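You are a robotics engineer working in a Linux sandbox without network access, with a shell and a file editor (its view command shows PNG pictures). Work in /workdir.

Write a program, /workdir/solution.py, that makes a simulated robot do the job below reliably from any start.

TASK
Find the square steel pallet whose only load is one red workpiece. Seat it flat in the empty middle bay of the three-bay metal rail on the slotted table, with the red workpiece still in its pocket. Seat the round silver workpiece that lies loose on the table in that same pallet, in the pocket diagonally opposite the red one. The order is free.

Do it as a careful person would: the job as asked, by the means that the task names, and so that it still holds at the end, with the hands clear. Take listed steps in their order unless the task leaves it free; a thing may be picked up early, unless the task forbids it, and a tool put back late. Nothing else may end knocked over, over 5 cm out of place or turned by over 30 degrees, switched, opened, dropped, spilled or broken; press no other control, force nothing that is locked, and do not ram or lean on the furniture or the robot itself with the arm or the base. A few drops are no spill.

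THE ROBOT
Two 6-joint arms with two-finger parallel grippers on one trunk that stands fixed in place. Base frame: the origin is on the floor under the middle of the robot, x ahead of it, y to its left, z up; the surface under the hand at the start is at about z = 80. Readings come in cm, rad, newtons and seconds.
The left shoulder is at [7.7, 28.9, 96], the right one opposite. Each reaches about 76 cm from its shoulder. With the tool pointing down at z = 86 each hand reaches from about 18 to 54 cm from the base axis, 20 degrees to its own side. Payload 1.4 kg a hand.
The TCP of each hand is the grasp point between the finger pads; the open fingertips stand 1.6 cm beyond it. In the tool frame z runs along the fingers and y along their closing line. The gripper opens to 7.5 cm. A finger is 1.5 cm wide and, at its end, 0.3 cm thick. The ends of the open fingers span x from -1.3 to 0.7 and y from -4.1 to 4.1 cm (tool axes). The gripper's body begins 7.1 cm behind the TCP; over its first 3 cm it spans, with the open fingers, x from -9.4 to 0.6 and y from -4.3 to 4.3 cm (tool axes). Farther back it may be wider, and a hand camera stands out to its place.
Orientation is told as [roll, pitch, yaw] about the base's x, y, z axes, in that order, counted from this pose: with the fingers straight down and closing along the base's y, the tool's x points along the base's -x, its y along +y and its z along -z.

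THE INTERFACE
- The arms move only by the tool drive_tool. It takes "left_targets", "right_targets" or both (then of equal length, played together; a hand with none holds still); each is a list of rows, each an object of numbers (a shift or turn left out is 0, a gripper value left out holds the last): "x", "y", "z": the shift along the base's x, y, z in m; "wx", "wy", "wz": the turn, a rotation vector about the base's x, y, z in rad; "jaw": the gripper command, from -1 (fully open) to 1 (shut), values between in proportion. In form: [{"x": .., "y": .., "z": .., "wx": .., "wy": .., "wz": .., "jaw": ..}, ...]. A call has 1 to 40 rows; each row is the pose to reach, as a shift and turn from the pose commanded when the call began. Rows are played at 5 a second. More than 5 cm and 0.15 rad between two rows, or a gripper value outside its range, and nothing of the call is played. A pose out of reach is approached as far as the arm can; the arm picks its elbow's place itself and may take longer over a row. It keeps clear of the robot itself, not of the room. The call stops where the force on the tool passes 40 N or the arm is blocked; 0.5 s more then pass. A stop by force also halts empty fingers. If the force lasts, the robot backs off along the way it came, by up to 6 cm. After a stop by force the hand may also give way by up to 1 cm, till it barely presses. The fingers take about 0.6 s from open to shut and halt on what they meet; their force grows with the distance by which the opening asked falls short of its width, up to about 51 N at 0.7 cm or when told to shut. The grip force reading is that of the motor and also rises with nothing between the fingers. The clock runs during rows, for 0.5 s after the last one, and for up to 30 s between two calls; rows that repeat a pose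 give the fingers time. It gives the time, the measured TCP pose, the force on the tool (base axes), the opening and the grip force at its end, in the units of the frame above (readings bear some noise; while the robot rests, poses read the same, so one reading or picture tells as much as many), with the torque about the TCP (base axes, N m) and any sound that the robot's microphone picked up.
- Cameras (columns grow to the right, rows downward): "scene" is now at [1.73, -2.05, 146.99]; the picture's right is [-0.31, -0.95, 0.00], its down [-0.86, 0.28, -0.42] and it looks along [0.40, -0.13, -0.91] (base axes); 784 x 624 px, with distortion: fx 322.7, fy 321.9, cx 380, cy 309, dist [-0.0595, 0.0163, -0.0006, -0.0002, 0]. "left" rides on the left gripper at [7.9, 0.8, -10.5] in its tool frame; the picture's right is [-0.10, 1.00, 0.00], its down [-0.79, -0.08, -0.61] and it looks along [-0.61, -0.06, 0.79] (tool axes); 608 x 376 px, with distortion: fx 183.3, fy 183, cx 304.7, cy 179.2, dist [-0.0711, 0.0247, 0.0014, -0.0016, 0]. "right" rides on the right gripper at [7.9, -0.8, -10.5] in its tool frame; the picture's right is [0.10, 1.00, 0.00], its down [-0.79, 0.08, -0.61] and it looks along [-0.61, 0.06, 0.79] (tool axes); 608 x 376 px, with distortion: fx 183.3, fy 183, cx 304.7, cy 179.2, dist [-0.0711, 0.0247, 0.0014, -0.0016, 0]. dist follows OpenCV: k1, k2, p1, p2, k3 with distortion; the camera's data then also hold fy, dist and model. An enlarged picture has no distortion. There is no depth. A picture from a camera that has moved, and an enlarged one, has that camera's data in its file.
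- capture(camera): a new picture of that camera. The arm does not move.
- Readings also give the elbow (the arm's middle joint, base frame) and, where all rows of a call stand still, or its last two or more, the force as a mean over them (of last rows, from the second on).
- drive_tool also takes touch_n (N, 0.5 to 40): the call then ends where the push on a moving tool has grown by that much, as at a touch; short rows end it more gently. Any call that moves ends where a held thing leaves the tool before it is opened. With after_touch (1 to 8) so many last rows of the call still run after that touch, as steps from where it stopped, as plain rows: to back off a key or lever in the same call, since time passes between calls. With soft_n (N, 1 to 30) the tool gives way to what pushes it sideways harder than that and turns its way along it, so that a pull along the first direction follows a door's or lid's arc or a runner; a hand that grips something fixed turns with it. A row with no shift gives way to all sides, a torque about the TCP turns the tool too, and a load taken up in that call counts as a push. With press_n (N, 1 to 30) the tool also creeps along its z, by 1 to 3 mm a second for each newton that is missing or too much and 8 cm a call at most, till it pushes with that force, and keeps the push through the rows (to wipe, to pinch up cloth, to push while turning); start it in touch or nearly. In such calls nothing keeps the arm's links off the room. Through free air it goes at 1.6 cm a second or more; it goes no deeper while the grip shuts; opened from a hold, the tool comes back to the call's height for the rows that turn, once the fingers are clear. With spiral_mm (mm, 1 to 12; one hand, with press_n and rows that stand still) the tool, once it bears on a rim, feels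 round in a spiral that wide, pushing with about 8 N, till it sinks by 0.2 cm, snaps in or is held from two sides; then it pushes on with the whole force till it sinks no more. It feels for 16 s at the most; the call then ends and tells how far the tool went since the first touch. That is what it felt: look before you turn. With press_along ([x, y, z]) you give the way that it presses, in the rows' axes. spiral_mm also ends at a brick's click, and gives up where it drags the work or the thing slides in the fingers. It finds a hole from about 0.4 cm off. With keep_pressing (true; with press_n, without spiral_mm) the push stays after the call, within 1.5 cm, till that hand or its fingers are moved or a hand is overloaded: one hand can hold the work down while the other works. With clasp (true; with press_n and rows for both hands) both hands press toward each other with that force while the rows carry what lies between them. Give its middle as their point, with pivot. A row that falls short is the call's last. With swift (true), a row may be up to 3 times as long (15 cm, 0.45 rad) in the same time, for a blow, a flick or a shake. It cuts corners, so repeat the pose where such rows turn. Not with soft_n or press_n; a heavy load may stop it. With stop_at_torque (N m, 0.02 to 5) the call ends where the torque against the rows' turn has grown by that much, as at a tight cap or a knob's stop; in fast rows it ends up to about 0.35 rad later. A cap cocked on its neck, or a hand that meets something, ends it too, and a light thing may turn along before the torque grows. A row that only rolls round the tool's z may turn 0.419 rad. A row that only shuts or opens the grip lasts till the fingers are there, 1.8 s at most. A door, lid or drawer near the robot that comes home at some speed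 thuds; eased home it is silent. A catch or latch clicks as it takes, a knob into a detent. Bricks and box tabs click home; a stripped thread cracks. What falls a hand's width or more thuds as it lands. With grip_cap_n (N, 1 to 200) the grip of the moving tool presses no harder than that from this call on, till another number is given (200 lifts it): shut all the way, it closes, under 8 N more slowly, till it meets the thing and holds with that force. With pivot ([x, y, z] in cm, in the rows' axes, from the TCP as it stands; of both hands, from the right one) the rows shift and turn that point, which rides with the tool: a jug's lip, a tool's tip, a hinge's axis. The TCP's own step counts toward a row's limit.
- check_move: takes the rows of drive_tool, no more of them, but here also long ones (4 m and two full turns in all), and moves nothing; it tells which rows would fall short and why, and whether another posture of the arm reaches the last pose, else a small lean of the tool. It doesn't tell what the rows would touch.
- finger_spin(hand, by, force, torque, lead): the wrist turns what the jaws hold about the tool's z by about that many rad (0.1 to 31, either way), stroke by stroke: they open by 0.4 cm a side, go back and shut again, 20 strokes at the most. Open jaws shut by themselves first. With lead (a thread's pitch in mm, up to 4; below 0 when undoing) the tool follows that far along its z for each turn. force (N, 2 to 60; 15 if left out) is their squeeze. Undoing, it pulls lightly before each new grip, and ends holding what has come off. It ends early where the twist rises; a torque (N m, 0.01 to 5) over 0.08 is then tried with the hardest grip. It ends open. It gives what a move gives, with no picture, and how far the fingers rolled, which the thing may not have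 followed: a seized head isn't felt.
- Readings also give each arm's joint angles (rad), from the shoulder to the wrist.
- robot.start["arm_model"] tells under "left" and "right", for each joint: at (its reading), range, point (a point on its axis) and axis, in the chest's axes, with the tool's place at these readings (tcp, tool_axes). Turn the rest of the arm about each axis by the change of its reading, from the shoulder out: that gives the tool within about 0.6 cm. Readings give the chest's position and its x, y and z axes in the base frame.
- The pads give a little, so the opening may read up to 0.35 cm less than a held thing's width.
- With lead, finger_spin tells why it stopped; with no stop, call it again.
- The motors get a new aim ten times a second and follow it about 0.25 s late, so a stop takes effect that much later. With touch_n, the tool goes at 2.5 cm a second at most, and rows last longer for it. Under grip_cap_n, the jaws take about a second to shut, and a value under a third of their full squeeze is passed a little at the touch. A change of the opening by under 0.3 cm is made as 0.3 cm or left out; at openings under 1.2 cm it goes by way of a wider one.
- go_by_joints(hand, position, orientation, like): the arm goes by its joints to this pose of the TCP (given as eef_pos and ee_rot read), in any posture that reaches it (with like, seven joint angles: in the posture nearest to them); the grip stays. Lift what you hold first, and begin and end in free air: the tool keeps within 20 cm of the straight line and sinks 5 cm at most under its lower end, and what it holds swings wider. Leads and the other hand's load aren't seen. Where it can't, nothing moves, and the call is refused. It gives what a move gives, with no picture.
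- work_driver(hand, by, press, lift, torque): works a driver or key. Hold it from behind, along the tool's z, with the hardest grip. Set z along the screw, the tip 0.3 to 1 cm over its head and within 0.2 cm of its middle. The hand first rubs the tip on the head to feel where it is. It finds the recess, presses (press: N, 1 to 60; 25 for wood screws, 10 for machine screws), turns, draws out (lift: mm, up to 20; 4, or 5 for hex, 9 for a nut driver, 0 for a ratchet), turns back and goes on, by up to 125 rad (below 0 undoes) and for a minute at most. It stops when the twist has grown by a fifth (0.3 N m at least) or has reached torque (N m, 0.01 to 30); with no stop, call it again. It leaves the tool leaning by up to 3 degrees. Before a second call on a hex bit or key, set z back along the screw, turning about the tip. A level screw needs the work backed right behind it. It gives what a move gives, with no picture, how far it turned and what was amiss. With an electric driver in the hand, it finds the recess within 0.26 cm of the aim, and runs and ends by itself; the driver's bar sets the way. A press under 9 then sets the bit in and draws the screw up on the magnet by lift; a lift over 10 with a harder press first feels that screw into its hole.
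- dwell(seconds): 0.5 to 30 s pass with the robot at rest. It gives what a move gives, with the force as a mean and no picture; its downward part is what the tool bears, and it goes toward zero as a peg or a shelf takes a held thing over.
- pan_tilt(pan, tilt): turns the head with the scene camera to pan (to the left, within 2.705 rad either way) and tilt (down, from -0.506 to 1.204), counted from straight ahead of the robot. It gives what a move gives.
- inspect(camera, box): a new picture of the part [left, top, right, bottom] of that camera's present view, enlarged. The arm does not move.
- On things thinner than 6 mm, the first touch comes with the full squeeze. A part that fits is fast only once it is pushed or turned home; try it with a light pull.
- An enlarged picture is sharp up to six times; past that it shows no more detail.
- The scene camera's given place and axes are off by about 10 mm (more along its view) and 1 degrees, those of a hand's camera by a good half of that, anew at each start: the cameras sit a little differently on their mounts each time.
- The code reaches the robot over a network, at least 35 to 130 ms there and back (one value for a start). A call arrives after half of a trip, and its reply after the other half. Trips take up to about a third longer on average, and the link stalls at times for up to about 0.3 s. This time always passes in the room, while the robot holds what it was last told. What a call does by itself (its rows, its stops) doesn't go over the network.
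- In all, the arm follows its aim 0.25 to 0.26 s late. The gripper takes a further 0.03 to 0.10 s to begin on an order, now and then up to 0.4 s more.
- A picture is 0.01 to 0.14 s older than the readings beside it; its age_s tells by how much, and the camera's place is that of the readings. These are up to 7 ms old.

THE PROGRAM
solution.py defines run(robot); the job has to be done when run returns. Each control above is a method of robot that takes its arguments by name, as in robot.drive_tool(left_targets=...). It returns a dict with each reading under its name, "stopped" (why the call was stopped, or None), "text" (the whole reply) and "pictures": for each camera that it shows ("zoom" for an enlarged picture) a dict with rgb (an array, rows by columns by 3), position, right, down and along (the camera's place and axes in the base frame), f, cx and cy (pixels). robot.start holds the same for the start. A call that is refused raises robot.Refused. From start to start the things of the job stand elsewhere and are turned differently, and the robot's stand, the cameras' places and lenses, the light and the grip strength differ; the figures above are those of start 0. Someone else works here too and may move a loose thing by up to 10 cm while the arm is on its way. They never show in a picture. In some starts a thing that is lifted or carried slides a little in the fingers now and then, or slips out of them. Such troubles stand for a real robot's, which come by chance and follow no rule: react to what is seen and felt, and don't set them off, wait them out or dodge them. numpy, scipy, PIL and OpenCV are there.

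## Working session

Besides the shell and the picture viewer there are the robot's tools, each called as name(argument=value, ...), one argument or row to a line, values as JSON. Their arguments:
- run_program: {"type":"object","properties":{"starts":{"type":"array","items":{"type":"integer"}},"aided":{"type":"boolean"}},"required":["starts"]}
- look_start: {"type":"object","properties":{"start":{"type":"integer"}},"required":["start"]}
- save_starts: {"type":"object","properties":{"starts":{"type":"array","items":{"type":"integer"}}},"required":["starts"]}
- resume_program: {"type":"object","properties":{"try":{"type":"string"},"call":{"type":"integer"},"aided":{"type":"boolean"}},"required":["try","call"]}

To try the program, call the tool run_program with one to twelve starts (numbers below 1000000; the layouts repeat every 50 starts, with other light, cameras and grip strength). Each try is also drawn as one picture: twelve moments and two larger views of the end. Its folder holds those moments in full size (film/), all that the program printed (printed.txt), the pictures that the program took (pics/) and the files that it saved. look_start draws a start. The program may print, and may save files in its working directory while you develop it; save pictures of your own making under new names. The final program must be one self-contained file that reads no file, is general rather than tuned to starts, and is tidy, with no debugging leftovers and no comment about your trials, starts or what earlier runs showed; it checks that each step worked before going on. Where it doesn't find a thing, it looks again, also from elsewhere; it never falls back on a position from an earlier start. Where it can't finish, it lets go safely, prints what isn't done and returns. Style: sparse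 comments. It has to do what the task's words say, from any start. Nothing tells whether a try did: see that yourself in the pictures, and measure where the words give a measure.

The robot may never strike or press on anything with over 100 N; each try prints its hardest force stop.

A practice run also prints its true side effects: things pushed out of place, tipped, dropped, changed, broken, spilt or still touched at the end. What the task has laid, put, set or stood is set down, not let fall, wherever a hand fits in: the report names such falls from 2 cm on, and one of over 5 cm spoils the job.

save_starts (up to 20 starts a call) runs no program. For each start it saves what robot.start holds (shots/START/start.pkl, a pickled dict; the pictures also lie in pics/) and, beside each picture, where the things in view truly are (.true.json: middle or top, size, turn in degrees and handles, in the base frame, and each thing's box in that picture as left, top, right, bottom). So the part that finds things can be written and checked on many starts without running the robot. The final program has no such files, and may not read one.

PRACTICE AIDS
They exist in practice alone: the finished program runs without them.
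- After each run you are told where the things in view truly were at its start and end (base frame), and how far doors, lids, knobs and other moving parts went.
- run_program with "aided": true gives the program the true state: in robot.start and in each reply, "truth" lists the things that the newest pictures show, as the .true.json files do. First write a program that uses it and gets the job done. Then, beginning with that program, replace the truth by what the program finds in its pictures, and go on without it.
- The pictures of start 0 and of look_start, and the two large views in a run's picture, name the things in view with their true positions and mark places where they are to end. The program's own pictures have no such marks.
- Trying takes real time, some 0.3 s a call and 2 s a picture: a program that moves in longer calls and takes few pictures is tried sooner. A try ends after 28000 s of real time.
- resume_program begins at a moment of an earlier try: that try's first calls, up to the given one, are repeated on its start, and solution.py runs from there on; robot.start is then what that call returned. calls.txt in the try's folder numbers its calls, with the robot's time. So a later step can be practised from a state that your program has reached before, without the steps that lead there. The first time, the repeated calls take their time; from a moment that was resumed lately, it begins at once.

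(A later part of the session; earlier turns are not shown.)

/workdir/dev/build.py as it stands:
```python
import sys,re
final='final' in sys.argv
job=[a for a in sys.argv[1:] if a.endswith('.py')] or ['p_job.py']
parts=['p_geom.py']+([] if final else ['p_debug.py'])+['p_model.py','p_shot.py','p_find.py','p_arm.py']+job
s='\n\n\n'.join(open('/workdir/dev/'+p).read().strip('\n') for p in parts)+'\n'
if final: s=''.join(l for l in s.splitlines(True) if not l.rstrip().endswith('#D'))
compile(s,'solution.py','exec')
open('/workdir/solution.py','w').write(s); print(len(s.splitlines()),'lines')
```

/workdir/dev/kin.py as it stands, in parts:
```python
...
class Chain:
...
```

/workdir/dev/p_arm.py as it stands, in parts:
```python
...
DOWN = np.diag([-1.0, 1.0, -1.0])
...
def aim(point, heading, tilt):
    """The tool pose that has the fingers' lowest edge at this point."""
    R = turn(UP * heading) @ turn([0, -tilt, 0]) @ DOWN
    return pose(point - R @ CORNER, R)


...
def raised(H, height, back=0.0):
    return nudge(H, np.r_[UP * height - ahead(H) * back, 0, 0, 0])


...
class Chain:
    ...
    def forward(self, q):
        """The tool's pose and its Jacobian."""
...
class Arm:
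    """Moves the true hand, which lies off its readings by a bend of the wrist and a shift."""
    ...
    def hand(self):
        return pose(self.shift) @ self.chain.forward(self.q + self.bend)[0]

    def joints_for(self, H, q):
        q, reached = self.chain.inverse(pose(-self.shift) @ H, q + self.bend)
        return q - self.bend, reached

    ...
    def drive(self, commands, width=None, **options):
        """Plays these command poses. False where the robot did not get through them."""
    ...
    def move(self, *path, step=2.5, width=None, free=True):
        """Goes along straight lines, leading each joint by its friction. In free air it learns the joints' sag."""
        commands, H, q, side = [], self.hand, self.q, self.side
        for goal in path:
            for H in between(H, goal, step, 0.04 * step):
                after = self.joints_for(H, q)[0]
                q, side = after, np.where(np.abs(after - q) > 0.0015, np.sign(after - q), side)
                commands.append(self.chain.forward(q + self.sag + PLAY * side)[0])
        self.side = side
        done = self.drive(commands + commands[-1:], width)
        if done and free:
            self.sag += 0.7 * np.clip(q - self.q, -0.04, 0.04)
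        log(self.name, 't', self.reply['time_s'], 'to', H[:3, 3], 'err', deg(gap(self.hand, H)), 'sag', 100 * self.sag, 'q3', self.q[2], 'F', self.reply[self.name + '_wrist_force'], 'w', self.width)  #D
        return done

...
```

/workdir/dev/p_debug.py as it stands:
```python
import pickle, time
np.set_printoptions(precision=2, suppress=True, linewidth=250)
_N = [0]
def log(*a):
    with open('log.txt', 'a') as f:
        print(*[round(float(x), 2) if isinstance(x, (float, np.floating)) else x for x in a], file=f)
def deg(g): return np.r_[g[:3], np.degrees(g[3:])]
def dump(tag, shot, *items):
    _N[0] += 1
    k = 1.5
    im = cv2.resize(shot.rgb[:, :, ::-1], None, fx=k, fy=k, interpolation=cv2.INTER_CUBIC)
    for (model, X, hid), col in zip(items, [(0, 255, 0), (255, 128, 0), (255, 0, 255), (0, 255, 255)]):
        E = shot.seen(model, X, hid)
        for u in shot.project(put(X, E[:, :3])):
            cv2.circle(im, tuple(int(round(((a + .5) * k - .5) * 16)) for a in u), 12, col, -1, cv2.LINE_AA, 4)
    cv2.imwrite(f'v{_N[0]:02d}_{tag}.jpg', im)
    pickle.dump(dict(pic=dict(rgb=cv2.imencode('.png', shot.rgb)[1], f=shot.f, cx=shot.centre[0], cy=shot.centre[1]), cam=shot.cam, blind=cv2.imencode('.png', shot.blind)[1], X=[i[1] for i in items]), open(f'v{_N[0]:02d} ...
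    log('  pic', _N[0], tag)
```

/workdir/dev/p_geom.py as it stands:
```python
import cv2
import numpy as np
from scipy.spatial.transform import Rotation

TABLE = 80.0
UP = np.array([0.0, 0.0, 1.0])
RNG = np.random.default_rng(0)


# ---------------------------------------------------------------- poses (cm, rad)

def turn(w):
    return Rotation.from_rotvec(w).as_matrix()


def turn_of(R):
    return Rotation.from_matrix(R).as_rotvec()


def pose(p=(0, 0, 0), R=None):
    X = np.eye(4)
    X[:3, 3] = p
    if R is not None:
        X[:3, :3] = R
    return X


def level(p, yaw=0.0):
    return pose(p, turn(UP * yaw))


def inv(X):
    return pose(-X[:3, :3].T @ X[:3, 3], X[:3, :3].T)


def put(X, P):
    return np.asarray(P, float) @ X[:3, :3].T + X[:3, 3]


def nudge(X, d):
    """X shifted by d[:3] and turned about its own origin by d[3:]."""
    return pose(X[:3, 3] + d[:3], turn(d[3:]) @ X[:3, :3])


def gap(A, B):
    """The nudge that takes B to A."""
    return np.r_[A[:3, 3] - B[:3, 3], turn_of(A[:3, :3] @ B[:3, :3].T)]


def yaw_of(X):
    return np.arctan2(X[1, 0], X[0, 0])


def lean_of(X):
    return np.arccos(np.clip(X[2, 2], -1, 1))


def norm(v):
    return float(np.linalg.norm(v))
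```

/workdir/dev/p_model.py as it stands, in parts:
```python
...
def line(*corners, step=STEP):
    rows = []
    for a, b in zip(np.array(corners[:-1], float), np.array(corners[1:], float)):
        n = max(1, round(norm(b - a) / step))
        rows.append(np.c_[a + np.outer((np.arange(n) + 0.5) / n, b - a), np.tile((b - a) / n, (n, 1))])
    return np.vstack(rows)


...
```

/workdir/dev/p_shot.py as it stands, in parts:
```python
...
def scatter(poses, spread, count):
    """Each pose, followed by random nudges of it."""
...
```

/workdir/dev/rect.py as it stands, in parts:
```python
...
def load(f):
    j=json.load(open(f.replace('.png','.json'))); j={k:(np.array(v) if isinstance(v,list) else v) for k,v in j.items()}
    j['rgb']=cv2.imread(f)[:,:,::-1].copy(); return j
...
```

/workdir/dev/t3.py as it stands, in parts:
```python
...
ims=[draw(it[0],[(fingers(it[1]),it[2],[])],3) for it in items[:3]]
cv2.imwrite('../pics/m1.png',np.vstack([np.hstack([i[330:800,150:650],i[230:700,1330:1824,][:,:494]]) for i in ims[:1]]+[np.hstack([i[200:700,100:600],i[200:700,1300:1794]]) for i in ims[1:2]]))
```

```bash
cd /workdir/runs/009_start0; cat log.txt; cat > ../../dev/sheet.py <<'E'
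import sys,glob,cv2,numpy as np
d=sys.argv[1]; sel=[int(a) for a in sys.argv[2:]]
fs=sorted(glob.glob(f'/workdir/runs/{d}/v*.jpg'),key=lambda f:int(f.split('/')[-1][1:].split('_')[0]))
if sel: fs=[f for f in fs if int(f.split('/')[-1][1:].split('_')[0]) in sel]
n=len(fs); c=1 if n==1 else 2 if n<=4 else 3 if n<=9 else 4
W=min(912,1900//c); H=int(W*.62)
ims=[]
for f in fs:
    im=cv2.imread(f); k=min(W/im.shape[1],H/im.shape[0]); im=cv2.resize(im,None,fx=k,fy=k,interpolation=cv2.INTER_AREA)
    o=np.zeros((H,W,3),np.uint8); o[:im.shape[0],:im.shape[1]]=im[:H,:W]
    cv2.putText(o,f.split('/')[-1],(5,20),0,.6,(0,0,255),2); ims.append(o)
while len(ims)%c: ims.append(ims[0]*0)
cv2.imwrite('/workdir/pics/m1.png',np.vstack([np.hstack(ims[i:i+c]) for i in range(0,len(ims),c)]))
E
python3 ../../dev/sheet.py 009_start0 1 3 4 5 6 7 8 9 10
```

```text
left fingers 0.73 [ 0.7   0.41 -0.86  0.05  0.21 -0.12]
left t 2.4 to [ 27.  33. 102.] err [-0.14  0.09  0.05  0.2  -0.12  0.16] sag [ 0.16  0.46 -0.27 -0.02 -0.23 -0.03] q3 1.72 F [3.3, -0.1, 1.4] w 7.5
right fingers 0.74 [ 0.74  0.53 -1.06  0.71 -0.1  -0.42]
right t 4.5 to [ 27. -33. 102.] err [-0.27 -0.09  0.23 -0.24 -0.47  0.27] sag [ 0.13  1.13 -0.32 -0.21 -0.22  0.46] q3 1.72 F [-2.5, 0.3, -3.4] w 7.5
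rail 0.67 0.63 [54.89  3.64 80.  ] pallet 0.66 [ -0.03 -12.4    0.31  -0.04   0.05 -89.84]
plan left 1 36.0
left t 12.2 to [51.56 -5.51 90.23] err [-0.04 -0.19 -0.18 -0.08  0.05 -0.28] sag [ 0.01  0.07 -0.06  0.16 -0.02  0.06] q3 0.98 F [-6.0, 5.2, -1.0] w 5.79
first 0.59 [-0.22 -1.19  0.67 -2.94  0.44 -1.85]
locate 0.59 [-0.02  0.01  0.02  0.08  0.18  0.03] pallet 0.6 [  0.01 -12.42   0.27  -0.23  -0.23  -0.06] corner in pallet [-3.47 -2.98  7.57]
  pic 1 pal
left t 14.5 to [53.72 -7.66 86.2 ] err [-0.35 -0.23 -0.08  0.    0.12 -0.03] sag [-0.47  0.58 -1.21  0.7  -0.21 -0.35] q3 0.79 F [-6.9, 5.9, -0.1] w 5.79
locate 0.56 [ 0.01  0.   -0.01 -0.16 -0.03 -0.13] pallet 0.61 [  0.01 -12.42   0.25  -0.2   -0.05  -0.04] corner in pallet [-0.58 -1.19  4.17]
  pic 2 pal
left t 16.5 to [54.42 -8.38 84.18] err [ 0.37  0.02  0.18 -0.25 -0.52  0.  ] sag [-0.2   0.15 -0.14  0.73 -0.16 -0.06] q3 0.69 F [-8.5, 5.3, 0.0] w 5.79
left t 17.5 to [54.42 -8.38 84.18] err [-0.29  0.1  -0.61  0.44  0.79  0.04] sag [-0.29 -0.23 -0.64  0.54 -0.11 -0.26] q3 0.71 F [6.6, -4.5, -1.3] w 5.79
left t 18.6 to [54.42 -8.38 84.18] err [ 0.19 -0.33  0.96 -0.8  -0.81 -0.33] sag [-0.38  0.25  0.5   0.29  0.21 -0.11] q3 0.69 F [4.3, -3.4, -1.5] w 5.79
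left t 19.6 to [54.42 -8.38 84.18] err [-0.3   0.25 -0.85  0.64  0.71  0.1 ] sag [-0.4   0.23 -1.39  1.04  0.05 -0.18] q3 0.73 F [1.4, -1.9, 1.8] w 5.79
locate 0.55 [ 0.09  0.06  0.08 -0.41 -0.26  0.13] pallet 0.56 [  0.03 -12.42   0.23   0.    -0.04  -0.07] corner in pallet [-0.34 -0.56  1.31]
  pic 3 pal
left t 21.3 to [54.44 -8.38 81.76] err [ 0.08 -0.13  0.09 -0.11 -0.17 -0.04] sag [-0.4   0.23 -1.39  1.04  0.05 -0.18] q3 0.79 F [4.1, -2.4, 3.2] w 5.79
locate 0.51 [ 0.05  0.08 -0.07  0.36  0.3   0.12] pallet 0.57 [  0.04 -12.46   0.22  -0.33  -0.43  -0.  ] corner in pallet [ 0.05 -0.11 -0.01]
  pic 4 pal
left grip 0 -> 3.27 50.3 at [54.66 -8.83 82.25] F [0.0, 0.5, 2.5]
locate 0.48 [-0.04 -0.03 -0.04  0.04  0.   -0.14] pallet 0.59 [  0.36 -12.91   0.23  -0.3   -0.3   -0.37] corner in pallet [-0.17 -0.17  0.36]
  pic 5 pal
left t 25.3 to [54.71 -8.81 83.39] err [-0.33  0.18 -0.82  0.79  0.99 -0.13] sag [-0.45 -0.64 -1.3   0.28  0.08 -0.07] q3 0.71 F [-7.4, 6.0, -1.6] w 3.27
left t 26.3 to [54.71 -8.81 83.39] err [0.03 0.02 0.79 0.38 0.07 0.04] sag [-0.51 -1.24  1.5  -2.52 -0.24  0.04] q3 0.67 F [-7.6, 6.4, -2.8] w 3.27
left t 27.3 to [54.71 -8.81 83.39] err [-0.24  0.27 -0.84  0.65  0.81 -0.02] sag [-0.43 -1.68  0.57 -2.42 -0.2   0.15] q3 0.73 F [8.8, -5.8, -1.7] w 3.27
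left t 28.3 to [54.71 -8.81 83.39] err [-0.08  0.1  -0.51  0.11  0.36  0.  ] sag [-0.35 -1.98 -0.1  -1.9  -0.03  0.11] q3 0.73 F [5.8, -4.9, -3.4] w 3.27
locate 0.51 [ 0.1  -0.06  0.36 -0.83 -0.41  0.1 ] pallet 0.59 [  0.21 -12.79   0.45  -0.11  -0.32  -0.11] corner in pallet [-0.21 -0.2   0.38]
  pic 6 pal
left t 29.7 to [54.35 -8.8  83.42] err [-0.1   0.21  0.35  0.26  0.29  0.07] sag [-0.24 -1.57  0.26 -3.15 -0.06  0.16] q3 0.69 F [-1.8, 1.6, -3.0] w 3.27
left t 30.7 to [54.35 -8.8  83.42] err [-0.04  0.06 -0.8   0.46  0.16  0.27] sag [-0.34 -2.24 -0.44 -2.25 -0.57 -0.01] q3 0.7 F [-2.2, 2.9, 0.3] w 3.27
left t 31.7 to [54.35 -8.8  83.42] err [ 0.   -0.    0.52 -0.01  0.05 -0.18] sag [-0.3  -2.37  1.26 -3.89 -0.38  0.17] q3 0.67 F [-3.3, 2.7, -4.2] w 3.27
STOP stopped in row 6 (left hand): the held thing left the tool; the commanded pose is now the measured one time_s: 33.9
left_eef_pos: [55.15, -4.17, 85.66]
left_ee_rot: [-0.061, -0.705, -0.784]
left_wrist_force: [0.7, -0.6, -0.3]
left_moment: [0.02, -0.01, 0.02]
left_gripper_width: 0.0
left_gripper_force: 38.2
left_joint angles: [0.564, 0.941, 0.0, 1.058, 0.461, 1.368, -0.171]
left_elbow: [25.71, 17.49, 
left t 33.9 to [54.44  4.11 83.49] err [ 0.47 -7.81  1.14 -1.55 -1.45  0.1 ] sag [-0.3  -2.37  1.26 -3.89 -0.38  0.17] q3 1.06 F [0.7, -0.6, -0.3] w 0.0
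locate 0.51 [-0.16  0.16 -0.29  0.67  0.09 -0.06] pallet 0.21 [ 0.93 -7.79  3.59 -4.87  0.66  3.65] corner in pallet [-0.07 -0.4  -0.28]
  pic 7 pal
left t 36.2 to [54.2   3.91 82.83] err [-0.06 -0.2  -0.61  0.42  0.11  0.48] sag [-0.8  -3.3   1.29 -3.22 -1.32 -0.53] q3 1.38 F [3.7, -1.2, 0.0] w 0.0
left t 37.2 to [54.2   3.91 82.83] err [-0.26  0.24 -0.58  0.76  0.78  0.14] sag [-0.81 -3.9   1.21 -3.82 -1.76 -0.45] q3 1.38 F [4.0, -1.6, -1.3] w 0.0
left t 38.2 to [54.2   3.91 82.83] err [ 0.35 -0.18  0.51 -0.42 -0.95 -0.12] sag [-0.82 -3.58  1.59 -3.28 -1.72 -0.31] q3 1.37 F [-2.3, 0.5, -2.7] w 0.0
locate 0.47 [-0.06  0.05  0.14 -0.33 -0.26  0.06] pallet 0.22 [ 0.75 -0.58  2.05  2.93  7.84 -0.63] corner in pallet [-0.38 -0.63 -0.63]
  pic 8 pal
left t 41.4 to [53.71  4.31 81.01] err [ 0.16  0.12  0.65 -0.01 -0.28  0.18] sag [-0.82 -3.58  1.59 -3.28 -1.72 -0.31] q3 1.68 F [4.5, -2.2, 1.0] w 0.0
locate 0.48 [-0.03 -0.02 -0.24  0.54 -0.18  0.18] pallet 0.41 [0.37 0.05 1.22 3.13 5.1  0.94] corner in pallet [-0.41 -0.71 -1.05]
  pic 9 pal
left t 42.8 to [53.91  4.45 81.89] err [-0.01  0.06 -0.02  0.83  0.16  0.39] sag [-0.4   0.23 -1.39  1.04  0.05 -0.18] q3 1.67 F [-4.7, 2.8, 2.7] w 0.0
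left grip 5.4 -> 5.37 0.0 at [54.58  4.71 82.33] F [2.0, 0.3, -0.7]
left t 47.5 to [52.52  6.89 88.33] err [-0.4   0.39 -1.66  2.24  2.56  0.9 ] sag [-0.71 -2.3  -0.15 -1.61 -1.77 -0.45] q3 1.72 F [4.4, -2.5, -0.9] w 5.37
locate 0.51 [-0.07  0.06 -0.01  0.09  0.64  0.15] pallet 0.13 [ 0.11 -0.26  0.47 -0.46 -0.25  1.85] corner in pallet [-3.68 -2.19  4.56]
  pic 10 pal
left t 49.7 to [47.71 11.98 96.33] err [-0.54  0.28 -0.81  1.    1.07  0.02] sag [-0.86 -2.26 -1.54 -1.98 -2.39 -0.11] q3 1.85 F [4.1, -2.0, 0.6] w 5.37
```

View /workdir/pics/m1.png

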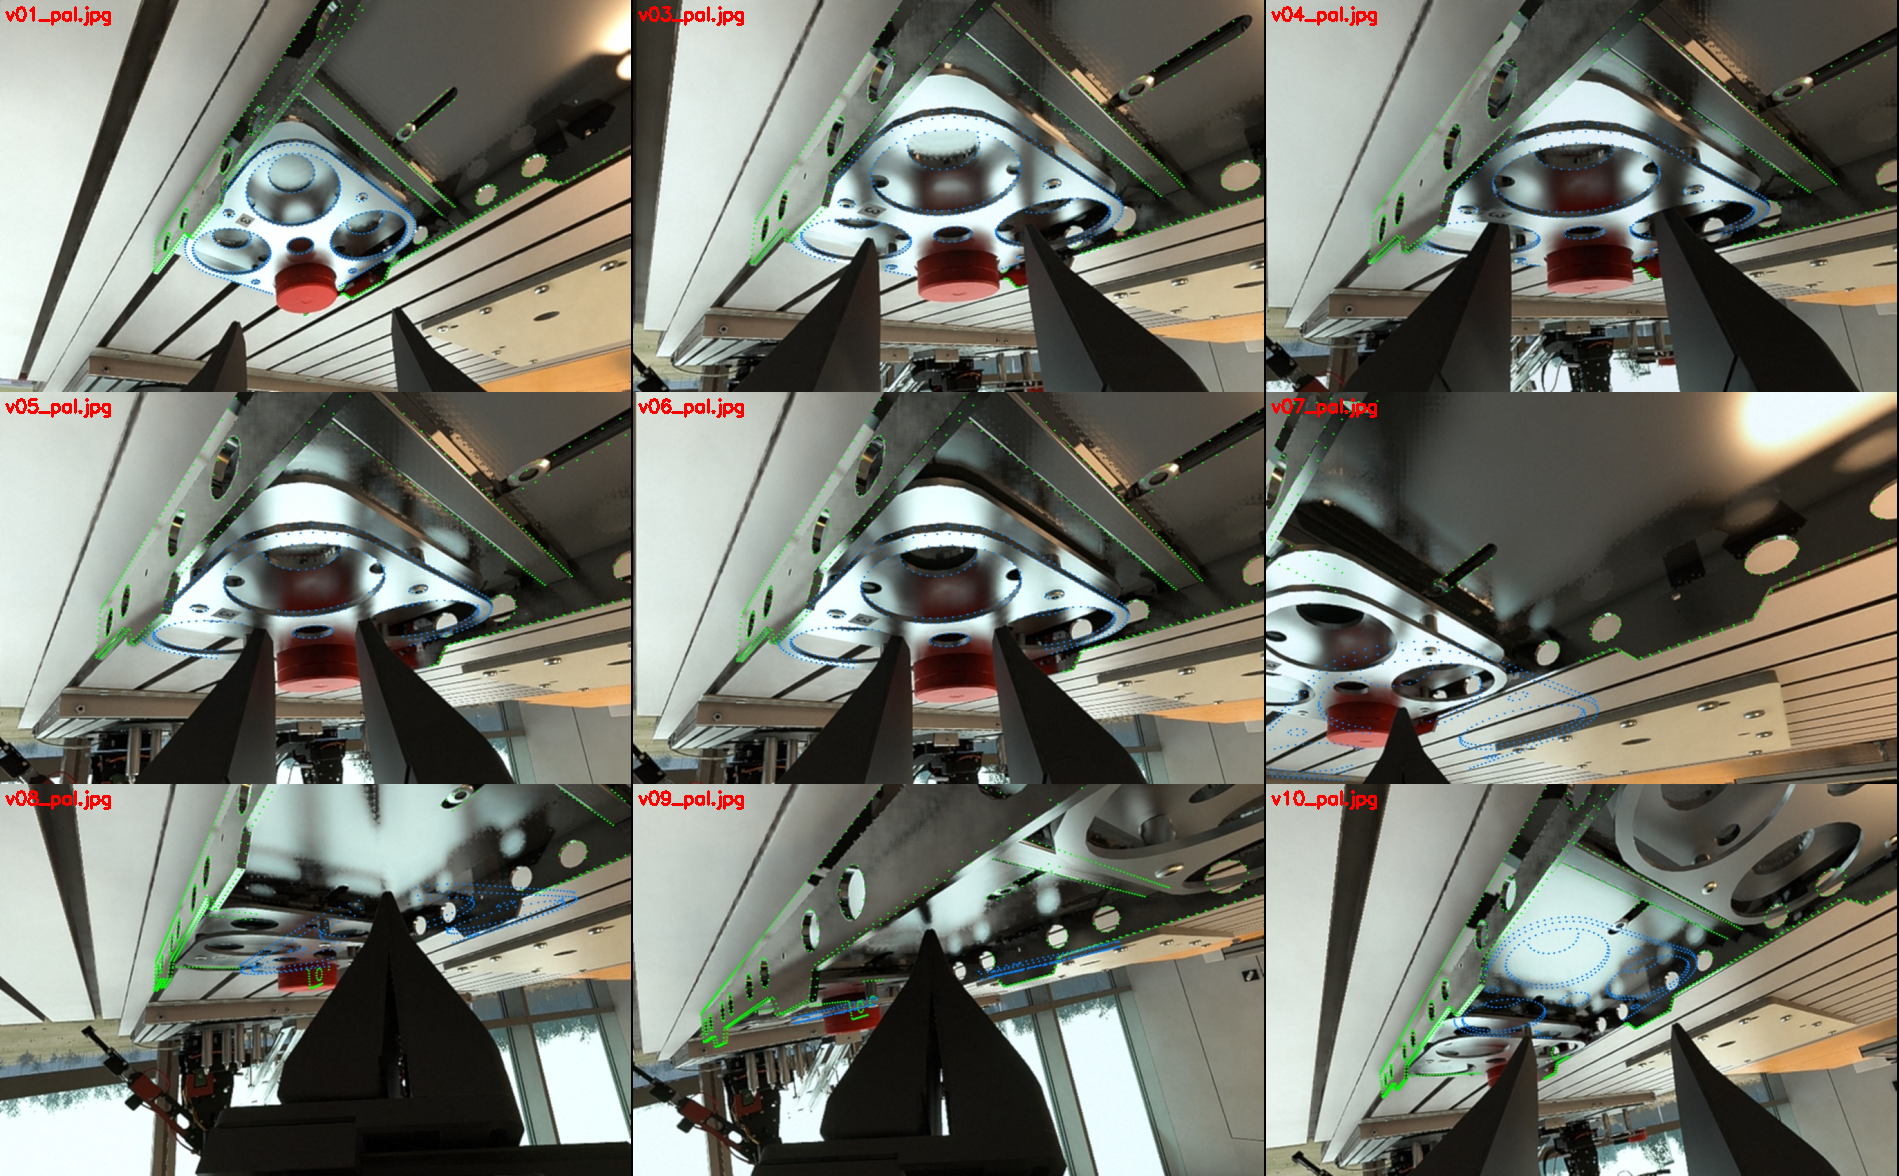

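```bash
cd /workdir/runs; ls 008_start0; sed -n '/^def run/,$p' 008_start0/solution.py
```

```text
calls.txt
film
film.png
log.txt
o.pkl
pics
printed.txt
solution.py
def run(robot):
    s=robot.start
    a=Arm(robot,'left'); C=Chain(s['arm_model']['left'],np.array(s['chest position']))
    Arm(robot,'right').go([27,-33,102])
    a.go([52,-2,90],tool(-45,36))
    q0=C.ik(a.cp,a.cR)[0]; out=[]
    amp=np.array([1,1.5,2,1.5,1,1])*.004
    seq=list(range(1,9))+list(range(7,-9,-1))+list(range(-7,9))+[8,8]+[4,0,-4,-8,0,8,-8,8,0,-8]
    for k in seq:
        q=q0+k*amp*[1,1,-1,1,1,1]; p,R,_,_=C.fk(q)
        r=a.go(p,R,n=2)
        out.append((q,np.delete(r['left_joint angles'],2),a.p,a.F))
    pickle.dump(out,open('o.pkl','wb'))
```

```bash
cd /workdir/dev; cat > x2.py <<'E'
def run(robot):
    arms = [Arm(robot, name) for name in ('left', 'right')]
    arms[1].move(pose([27, -33, 102], DOWN), step=4)
    a = arms[0]; out = []
    rng = np.random.default_rng(5)
    for H in (aim(np.array([53, -6, 90.]), -np.pi/4, .63), aim(np.array([50, 6, 90.]), -.6, .5)):
        a.move(H)
        q0 = a.joints_for(H, a.q)[0]; c = q0.copy()
        for k in range(70):
            amp = rng.choice([.5, 1, 2]) * np.array([.006, .018, .018, .014, .01, .01])
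            c1 = q0 + rng.normal(size=6) * amp
            n = int(rng.choice([1, 3, 6]))
            a.drive([a.chain.forward(c + (c1 - c) * (i + 1) / n)[0] for i in range(n)] + [a.chain.forward(c1)[0]])
            c = c1
            out.append(np.r_[c, a.q, n, a.hand[:3, 3]])
    np.save('o.npy', out)
E
python3 build.py x2.py
```

```text
644 lines
```

run_program(
  starts=[0,3],
  aided=true,
)

```text
start 0: the program ran to its end; ended at 210 s after 143 calls; force stops 0; side effects: none; picture: runs/010_start0/film.png
truly, at the start (base frame, cm): steel pallet three middle [55.0, -9.0, 81.0], turned -90.0 degrees; middle rail bay top [55.0, 3.4, 80.3], turned -90.0 degrees; silver workpiece middle [28.9, -5.9, 81.2], turned -20.0 degrees; front left pocket of pallet three top [52.3, -6.3, 80.6], turned -90.0 degrees; steel pallet two middle [55.0, 15.8, 81.0], turned -90.0 degrees; red workpiece middle [57.7, -11.7, 81.8], turned -90.0 degrees
truly, at the end (base frame, cm): steel pallet three middle [55.0, -9.0, 81.0], turned -90.0 degrees; middle rail bay top [55.0, 3.4, 80.3], turned -90.0 degrees; silver workpiece middle [28.9, -5.9, 81.2], turned -20.0 degrees; front left pocket of pallet three top [52.3, -6.3, 80.6], turned -90.0 degrees; steel pallet two middle [55.0, 15.8, 81.0], turned -90.0 degrees; red workpiece middle [57.7, -11.7, 81.8], turned -90.0 degrees; near arm right jaw middle [45.0, -56.9, 81.8], slid to -0.0 (shut -0.4, open 1.7); near arm wrist middle [48.7, -58.7, 86.6], turned to 2.0 degrees (shut -60.0, open 70.0); near arm left jaw middle [45.0, -60.5, 81.8], slid to -0.0 (shut -0.4, open 1.7); near arm forearm middle [55.8, -58.7, 95.0], turned to 48.0 degrees (shut -30.0, open 60.0); red air valve middle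 [41.5, -61.9, 75.1], turned to 0.0 degrees (shut 0.0, open 90.0); near arm upper link middle [61.5, -59.7, 95.7], turned to 0.0 degrees (shut -12.0, open 40.0)
truly, parts that move: near arm right jaw slides from -4 (shut) to 17 (open) mm: -0 at the start, -0 to -0 on the way, -0 at the end; near arm wrist turns from -60 (shut) to 70 (open) degrees: 2 at the start, 2 to 2 on the way, 2 at the end; near arm left jaw slides from -4 (shut) to 17 (open) mm: -0 at the start, -0 to -0 on the way, -0 at the end; near arm forearm turns from -30 (shut) to 60 (open) degrees: 48 at the start, 48 to 48 on the way, 48 at the end; red air valve turns from 0 (shut) to 90 (open) degrees: 0 at the start, 0 to 0 on the way, 0 at the end; near arm upper link turns from -12 (shut) to 40 (open) degrees: 0 at the start, 0 to 0 on the way, 0 at the end

start 3: the program ran to its end; ended at 214 s after 143 calls; force stops 0; side effects: none; picture: runs/010_start3/film.png
truly, at the start (base frame, cm): steel pallet three middle [60.0, 1.0, 81.0], turned -90.0 degrees; middle rail bay top [60.0, 13.4, 80.3], turned -90.0 degrees; silver workpiece middle [42.9, 0.3, 81.2], turned -123.0 degrees; front left pocket of pallet three top [57.3, 3.7, 80.6], turned -90.0 degrees; steel pallet two middle [60.0, 25.8, 81.0], turned -90.0 degrees; red workpiece middle [62.7, -1.7, 81.8], turned -90.0 degrees
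truly, at the end (base frame, cm): steel pallet three middle [60.0, 1.0, 81.0], turned -90.0 degrees; middle rail bay top [60.0, 13.4, 80.3], turned -90.0 degrees; silver workpiece middle [42.9, 0.3, 81.2], turned -123.0 degrees; front left pocket of pallet three top [57.3, 3.7, 80.6], turned -90.0 degrees; red workpiece middle [62.7, -1.7, 81.8], turned -90.0 degrees; steel pallet two middle [60.0, 25.8, 81.0], turned -90.0 degrees; near arm right jaw middle [50.0, -46.9, 81.8], slid to -0.0 (shut -0.4, open 1.7); near arm wrist middle [53.7, -48.7, 86.6], turned to 2.0 degrees (shut -60.0, open 70.0); near arm left jaw middle [50.0, -50.5, 81.8], slid to -0.0 (shut -0.4, open 1.7); near arm forearm middle [60.8, -48.7, 95.0], turned to 48.0 degrees (shut -30.0, open 60.0); red air valve middle [46.5, -51.9, 75.1], turned to 0.0 degrees (shut 0.0, open 90.0); near arm upper link middle [66.5, -49.7, 95.7], turned to 0.0 degrees (shut -12.0, open 40.0)
truly, parts that move: near arm right jaw slides from -4 (shut) to 17 (open) mm: -0 at the start, -0 to -0 on the way, -0 at the end; near arm wrist turns from -60 (shut) to 70 (open) degrees: 2 at the start, 2 to 2 on the way, 2 at the end; near arm left jaw slides from -4 (shut) to 17 (open) mm: -0 at the start, -0 to -0 on the way, -0 at the end; near arm forearm turns from -30 (shut) to 60 (open) degrees: 48 at the start, 48 to 48 on the way, 48 at the end; red air valve turns from 0 (shut) to 90 (open) degrees: 0 at the start, 0 to 0 on the way, 0 at the end; near arm upper link turns from -12 (shut) to 40 (open) degrees: 0 at the start, 0 to 0 on the way, 0 at the end; near arm turret turns from -110 (shut) to 12 (open) degrees: 0 at the start, 0 to 0 on the way, 0 at the end
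```

```bash
cd /workdir/dev; cat > t6.py <<'E'
import numpy as np, matplotlib; matplotlib.use('Agg'); import matplotlib.pyplot as P
f,ax=P.subplots(4,6,figsize=(19,11))
r=0
for s in (0,3):
    o=np.load(f'../runs/010_start{s}/o.npy')
    for part in (o[:70],o[70:]):
        c,q,n=part[:,:6],part[:,6:12],part[:,12]
        for j in range(6):
            x=100*(c[1:,j]-q[:-1,j]); y=100*(c[1:,j]-q[1:,j])
            ax[r,j].scatter(x,y,c=n[1:],s=14,cmap='brg'); ax[r,j].grid()
        r+=1
P.tight_layout(); P.savefig('../pics/m1.png',dpi=100)
E
python3 t6.py || echo nompl
```

```text
nomplTraceback (most recent call last):
  File "/workdir/dev/t6.py", line 1, in <module>
    import numpy as np, matplotlib; matplotlib.use('Agg'); import matplotlib.pyplot as P
    ^^^^^^^^^^^^^^^^^^^^^^^^^^^^^^
ModuleNotFoundError: No module named 'matplotlib'
```

View /workdir/pics/m1.png

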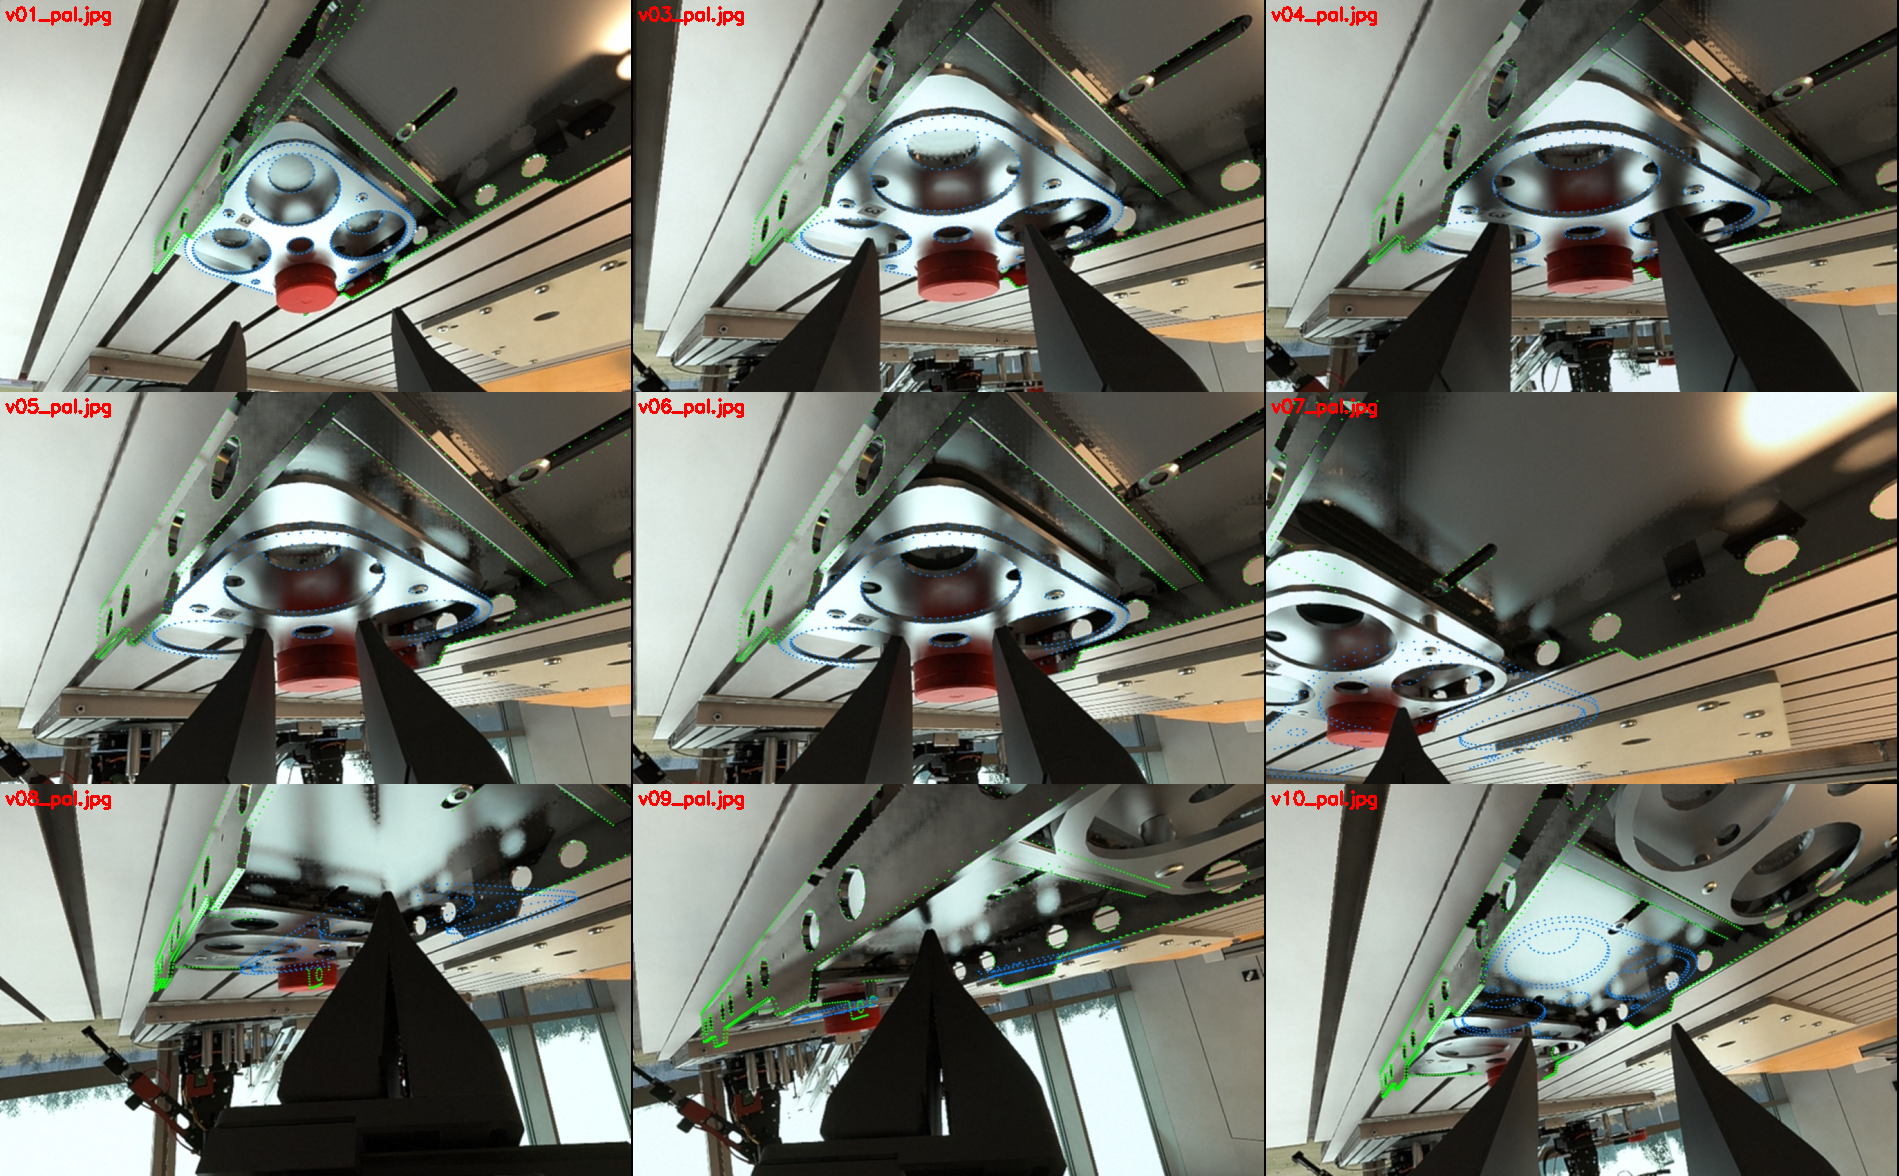

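```bash
cd /workdir/dev; cat > t6.py <<'E'
import numpy as np, cv2
rows=[]
for s in (0,3):
    o=np.load(f'../runs/010_start{s}/o.npy')
    for part in (o[:70],o[70:]):
        c,q,n=part[:,:6],part[:,6:12],part[:,12]; row=[]
        for j in range(6):
            im=np.full((220,310,3),255,np.uint8); k=(40,20,20,25,30,30)[j]
            for t in range(-8,9):
                cv2.line(im,(155+t*k,0),(155+t*k,220),(200,200,200) if t else (0,0,0)); cv2.line(im,(0,110+t*2*k),(310,110+t*2*k),(200,200,200) if t else (0,0,0))
            x=100*(c[1:,j]-q[:-1,j]); y=100*(c[1:,j]-q[1:,j])
            for a,b,m in zip(x,y,n[1:]): cv2.circle(im,(int(155+a*k),int(110-b*2*k)),2,{1:(0,0,255),3:(0,160,0),6:(255,0,0)}[int(m)],-1)
            cv2.rectangle(im,(0,0),(309,219),(0,0,0)); row.append(im)
        rows.append(np.hstack(row))
cv2.imwrite('../pics/m1.png',np.vstack(rows))
E
python3 t6.py
```

```text
(no output)
```

View /workdir/pics/m1.png

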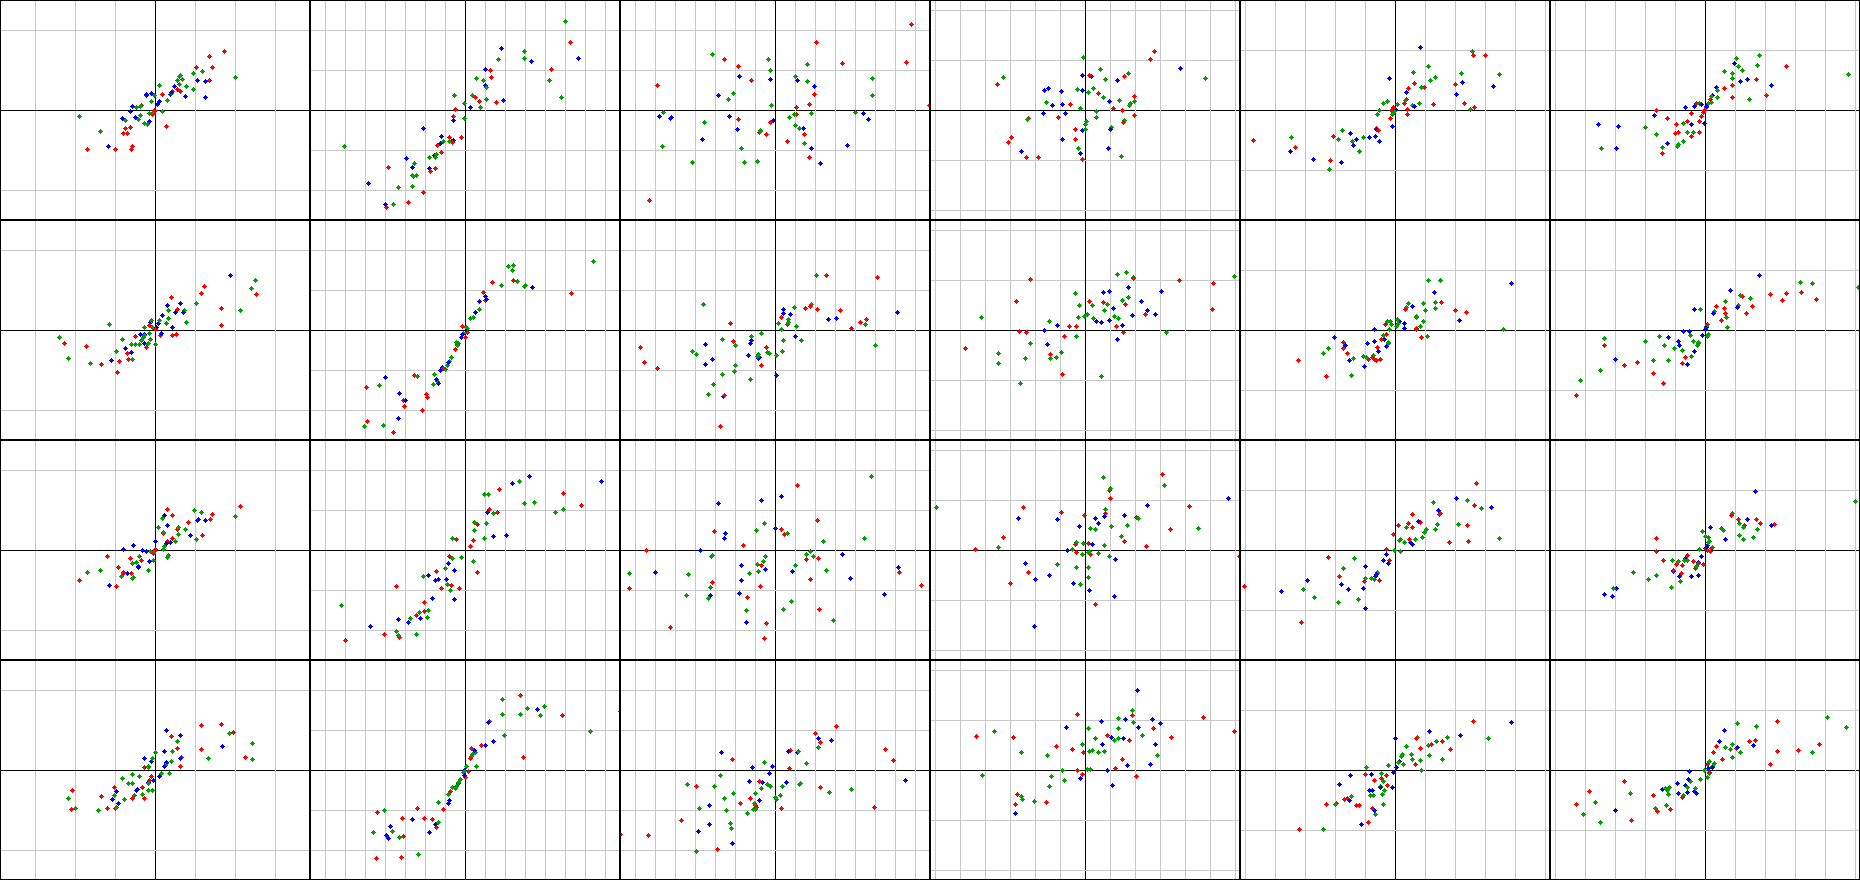

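```bash
cd /workdir/dev; cat > t6.py <<'E'
import numpy as np, pickle
from kin import Chain
np.set_printoptions(precision=2,suppress=True,linewidth=170)
for s in (0,3):
    o=np.load(f'../runs/010_start{s}/o.npy')
    d=pickle.load(open(f'../shots/{s}/start.pkl','rb')); C=Chain(d['arm_model']['left'],np.array(d['chest position']))
    for part in (o[:70],o[70:]):
        c,q,n=part[:,:6],part[:,6:12],part[:,12]
        x=100*(c[1:]-q[:-1]); y=100*(c[1:]-q[1:]); yp=100*(c[:-1]-q[:-1]); dq=100*np.diff(q,axis=0)
        print('start',s,'q',q.mean(0),'std',y.std(0))
        b=np.array([.4,1.5,.8,.7,.5,.6])
        F=np.c_[np.clip(x,-b,b),np.ones(len(x))]
        A=np.linalg.lstsq(F,y,rcond=None)[0]; R=y-F@A
        print(A.T, 'res',R.std(0)); print(np.corrcoef(R.T)[1:4,1:4], 'autocorr',[round(np.corrcoef(R[1:,j],R[:-1,j])[0,1],2) for j in range(6)])
print(np.c_[x,y,dq][:25][:,[1,7,13,2,8,14,3,9,15]])
E
python3 t6.py
```

```text
start 0 q [ 0.64  0.93  0.8   0.78  1.48 -0.12] std [0.28 1.19 0.87 0.55 0.48 0.43]
[[ 0.64  0.   -0.01  0.06  0.   -0.02  0.07]
 [ 0.22  0.88 -0.05 -0.06 -0.1   0.06 -0.18]
 [-0.54  0.13  0.25 -0.02  0.09 -0.33 -0.  ]
 [ 0.29 -0.05  0.1   0.22 -0.19  0.09 -0.01]
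 [-0.07  0.01 -0.    0.05  0.91  0.14 -0.02]
 [ 0.1  -0.    0.   -0.    0.03  0.76  0.07]] res [0.16 0.5  0.8  0.5  0.26 0.19]
[[ 1.   -0.66  0.54]
 [-0.66  1.   -0.8 ]
 [ 0.54 -0.8   1.  ]] autocorr [np.float64(-0.13), np.float64(-0.06), np.float64(0.09), np.float64(0.03), np.float64(-0.34), np.float64(-0.05)]
start 0 q [ 0.49  0.62  1.3   0.73  1.52 -0.1 ] std [0.27 1.17 0.72 0.52 0.37 0.47]
[[ 0.64  0.04  0.02 -0.02  0.06 -0.07  0.03]
 [ 0.11  0.98 -0.03 -0.11  0.04  0.06 -0.11]
 [-0.07 -0.08  0.74 -0.07 -0.1   0.1  -0.21]
 [ 0.16  0.06  0.1   0.41  0.11  0.04  0.21]
 [ 0.04 -0.02  0.02 -0.03  0.7  -0.01 -0.01]
 [-0.04  0.03 -0.08  0.02 -0.04  0.76  0.04]] res [0.14 0.28 0.49 0.4  0.21 0.23]
[[ 1.   -0.36  0.38]
 [-0.36  1.   -0.59]
 [ 0.38 -0.59  1.  ]] autocorr [np.float64(0.09), np.float64(0.04), np.float64(0.09), np.float64(0.25), np.float64(-0.15), np.float64(-0.03)]
start 3 q [ 0.64  0.93  0.81  0.78  1.48 -0.12] std [0.27 1.19 0.86 0.62 0.52 0.39]
[[ 0.64  0.01 -0.01  0.03  0.02 -0.04  0.03]
 [ 0.08  0.91 -0.11 -0.04  0.16  0.09 -0.12]
 [-0.2  -0.09  0.17 -0.23  0.1   0.13 -0.3 ]
 [ 0.19  0.05  0.04  0.44 -0.14 -0.    0.17]
 [-0.14  0.04 -0.04  0.    1.   -0.06 -0.02]
 [-0.04  0.02  0.02  0.03 -0.01  0.67  0.04]] res [0.14 0.46 0.83 0.55 0.23 0.19]
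[[ 1.   -0.3   0.35]
 [-0.3   1.   -0.86]
 [ 0.35 -0.86  1.  ]] autocorr [np.float64(0.0), np.float64(-0.09), np.float64(0.05), np.float64(-0.06), np.float64(0.01), np.float64(-0.04)]
start 3 q [ 0.49  0.62  1.31  0.73  1.52 -0.1 ] std [0.29 1.11 0.71 0.54 0.46 0.45]
[[ 0.71  0.01  0.01 -0.02  0.01 -0.05 -0.01]
 [ 0.01  0.93 -0.07 -0.13  0.05  0.04 -0.06]
 [ 0.2  -0.06  0.59  0.14 -0.12 -0.05 -0.39]
 [-0.21  0.05  0.05  0.47  0.03  0.04  0.31]
 [-0.1   0.03 -0.04  0.05  0.87 -0.05 -0.02]
 [-0.02  0.   -0.07  0.01  0.06  0.74 -0.02]] res [0.15 0.27 0.54 0.43 0.23 0.18]
[[ 1.   -0.46  0.42]
 [-0.46  1.   -0.71]
 [ 0.42 -0.71  1.  ]] autocorr [np.float64(-0.1), np.float64(0.02), np.float64(0.11), np.float64(0.23), np.float64(-0.05), np.float64(-0.12)]
[[-1.65 -1.25 -0.4  -3.92 -0.42 -3.5  -0.1  -0.1   0.  ]
 [ 0.01 -0.19  0.2   2.16  0.56  1.6   1.33  1.03  0.3 ]
 [ 1.2   1.2   0.    4.95 -0.95  5.9  -4.33  0.67 -5.  ]
 [ 0.34  0.54 -0.2  -7.72 -1.62 -6.1   3.44  0.64  2.8 ]
 [-3.1  -1.2  -1.9  -2.88 -1.98 -0.9   1.88  1.08  0.8 ]
 [ 3.76  1.36  2.4  -0.35 -0.35  0.    0.77  0.37  0.4 ]
 [-3.2  -2.2  -1.    2.01  0.91  1.1   1.24  0.04  1.2 ]
 [ 4.87  1.37  3.5   5.51  0.51  5.   -0.31 -0.01 -0.3 ]
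 [-4.56 -1.56 -3.   -4.36 -0.36 -4.    0.11  0.01  0.1 ]
 [-0.65 -0.45 -0.2  -2.16 -1.46 -0.7  -2.54  0.36 -2.9 ]
 [-1.44 -1.44  0.   -0.99 -0.89 -0.1   1.79  0.59  1.2 ]
 [-4.37 -1.07 -3.3   0.34 -0.96  1.3  -0.29  1.11 -1.4 ]
 [ 2.78  1.38  1.4  -1.08 -0.98 -0.1   1.33  0.83  0.5 ]
 [ 1.96  0.86  1.1  -0.99 -0.59 -0.4   2.28  0.68  1.6 ]
 [ 1.88  1.38  0.5  -0.36 -0.36  0.    0.55  0.35  0.2 ]
 [ 0.58  0.08  0.5  -2.42 -1.02 -1.4   0.17  0.37 -0.2 ]
 [-0.73 -0.53 -0.2   0.74  0.04  0.7   0.88  0.68  0.2 ]
 [ 1.01  0.61  0.4  -2.65  0.45 -3.1   1.1  -0.3   1.4 ]
 [ 7.76  1.46  6.3   5.94  0.24  5.7   2.72  0.82  1.9 ]
 [-4.01 -1.01 -3.   -3.95 -2.05 -1.9  -3.64  0.76 -4.4 ]
 [ 2.75  1.85  0.9  -1.2  -0.7  -0.5  -1.12  0.48 -1.6 ]
 [-2.65 -1.25 -1.4  -0.3  -0.1  -0.2   3.02  0.92  2.1 ]
 [ 3.98  1.58  2.4   1.24 -0.36  1.6   1.32  0.62  0.7 ]
 [-4.42 -2.22 -2.2   0.78  0.48  0.3   1.51  0.21  1.3 ]
 [ 0.34  0.34  0.   -2.73 -0.13 -2.6  -2.04 -0.64 -1.4 ]]
```

```bash
cd /workdir/dev; sed -i 's/^PLAY = np.array(\[[^]]*\])/PLAY = np.array([0.004, 0.0125, 0.005, 0.003, 0.004, 0.004])/; s/self.sag += 0.7 \*/self.sag += 0.3 */' p_arm.py; cat > x2.py <<'E'
def run(robot):
    arms = [Arm(robot, name) for name in ('left', 'right')]
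    arms[1].move(pose([27, -33, 102], DOWN), step=4)
    a = arms[0]; out = []
    rng = np.random.default_rng(5)
    for H0 in (aim(np.array([53, -6, 88.]), -np.pi/4, .63), aim(np.array([50, 6, 88.]), -.6, .5)):
        a.move(H0)
        for k in range(12):
            H = nudge(H0, np.r_[rng.normal(size=3) * .7, 0, 0, 0])
            a.move(raised(H, 2.5, 0.5), step=1.5)
            for i in range(5):
                q0 = a.q
                a.move(H, step=1.0)
                out.append(np.r_[gap(a.hand, H), a.q - a.joints_for(H, a.q)[0], a.q - q0, a.sag])
    for i in range(8):
        a.drive([a.command] * 2); log(a.q * 100)
    np.save('o.npy', out)
E
python3 build.py x2.py
```

```text
645 lines
```

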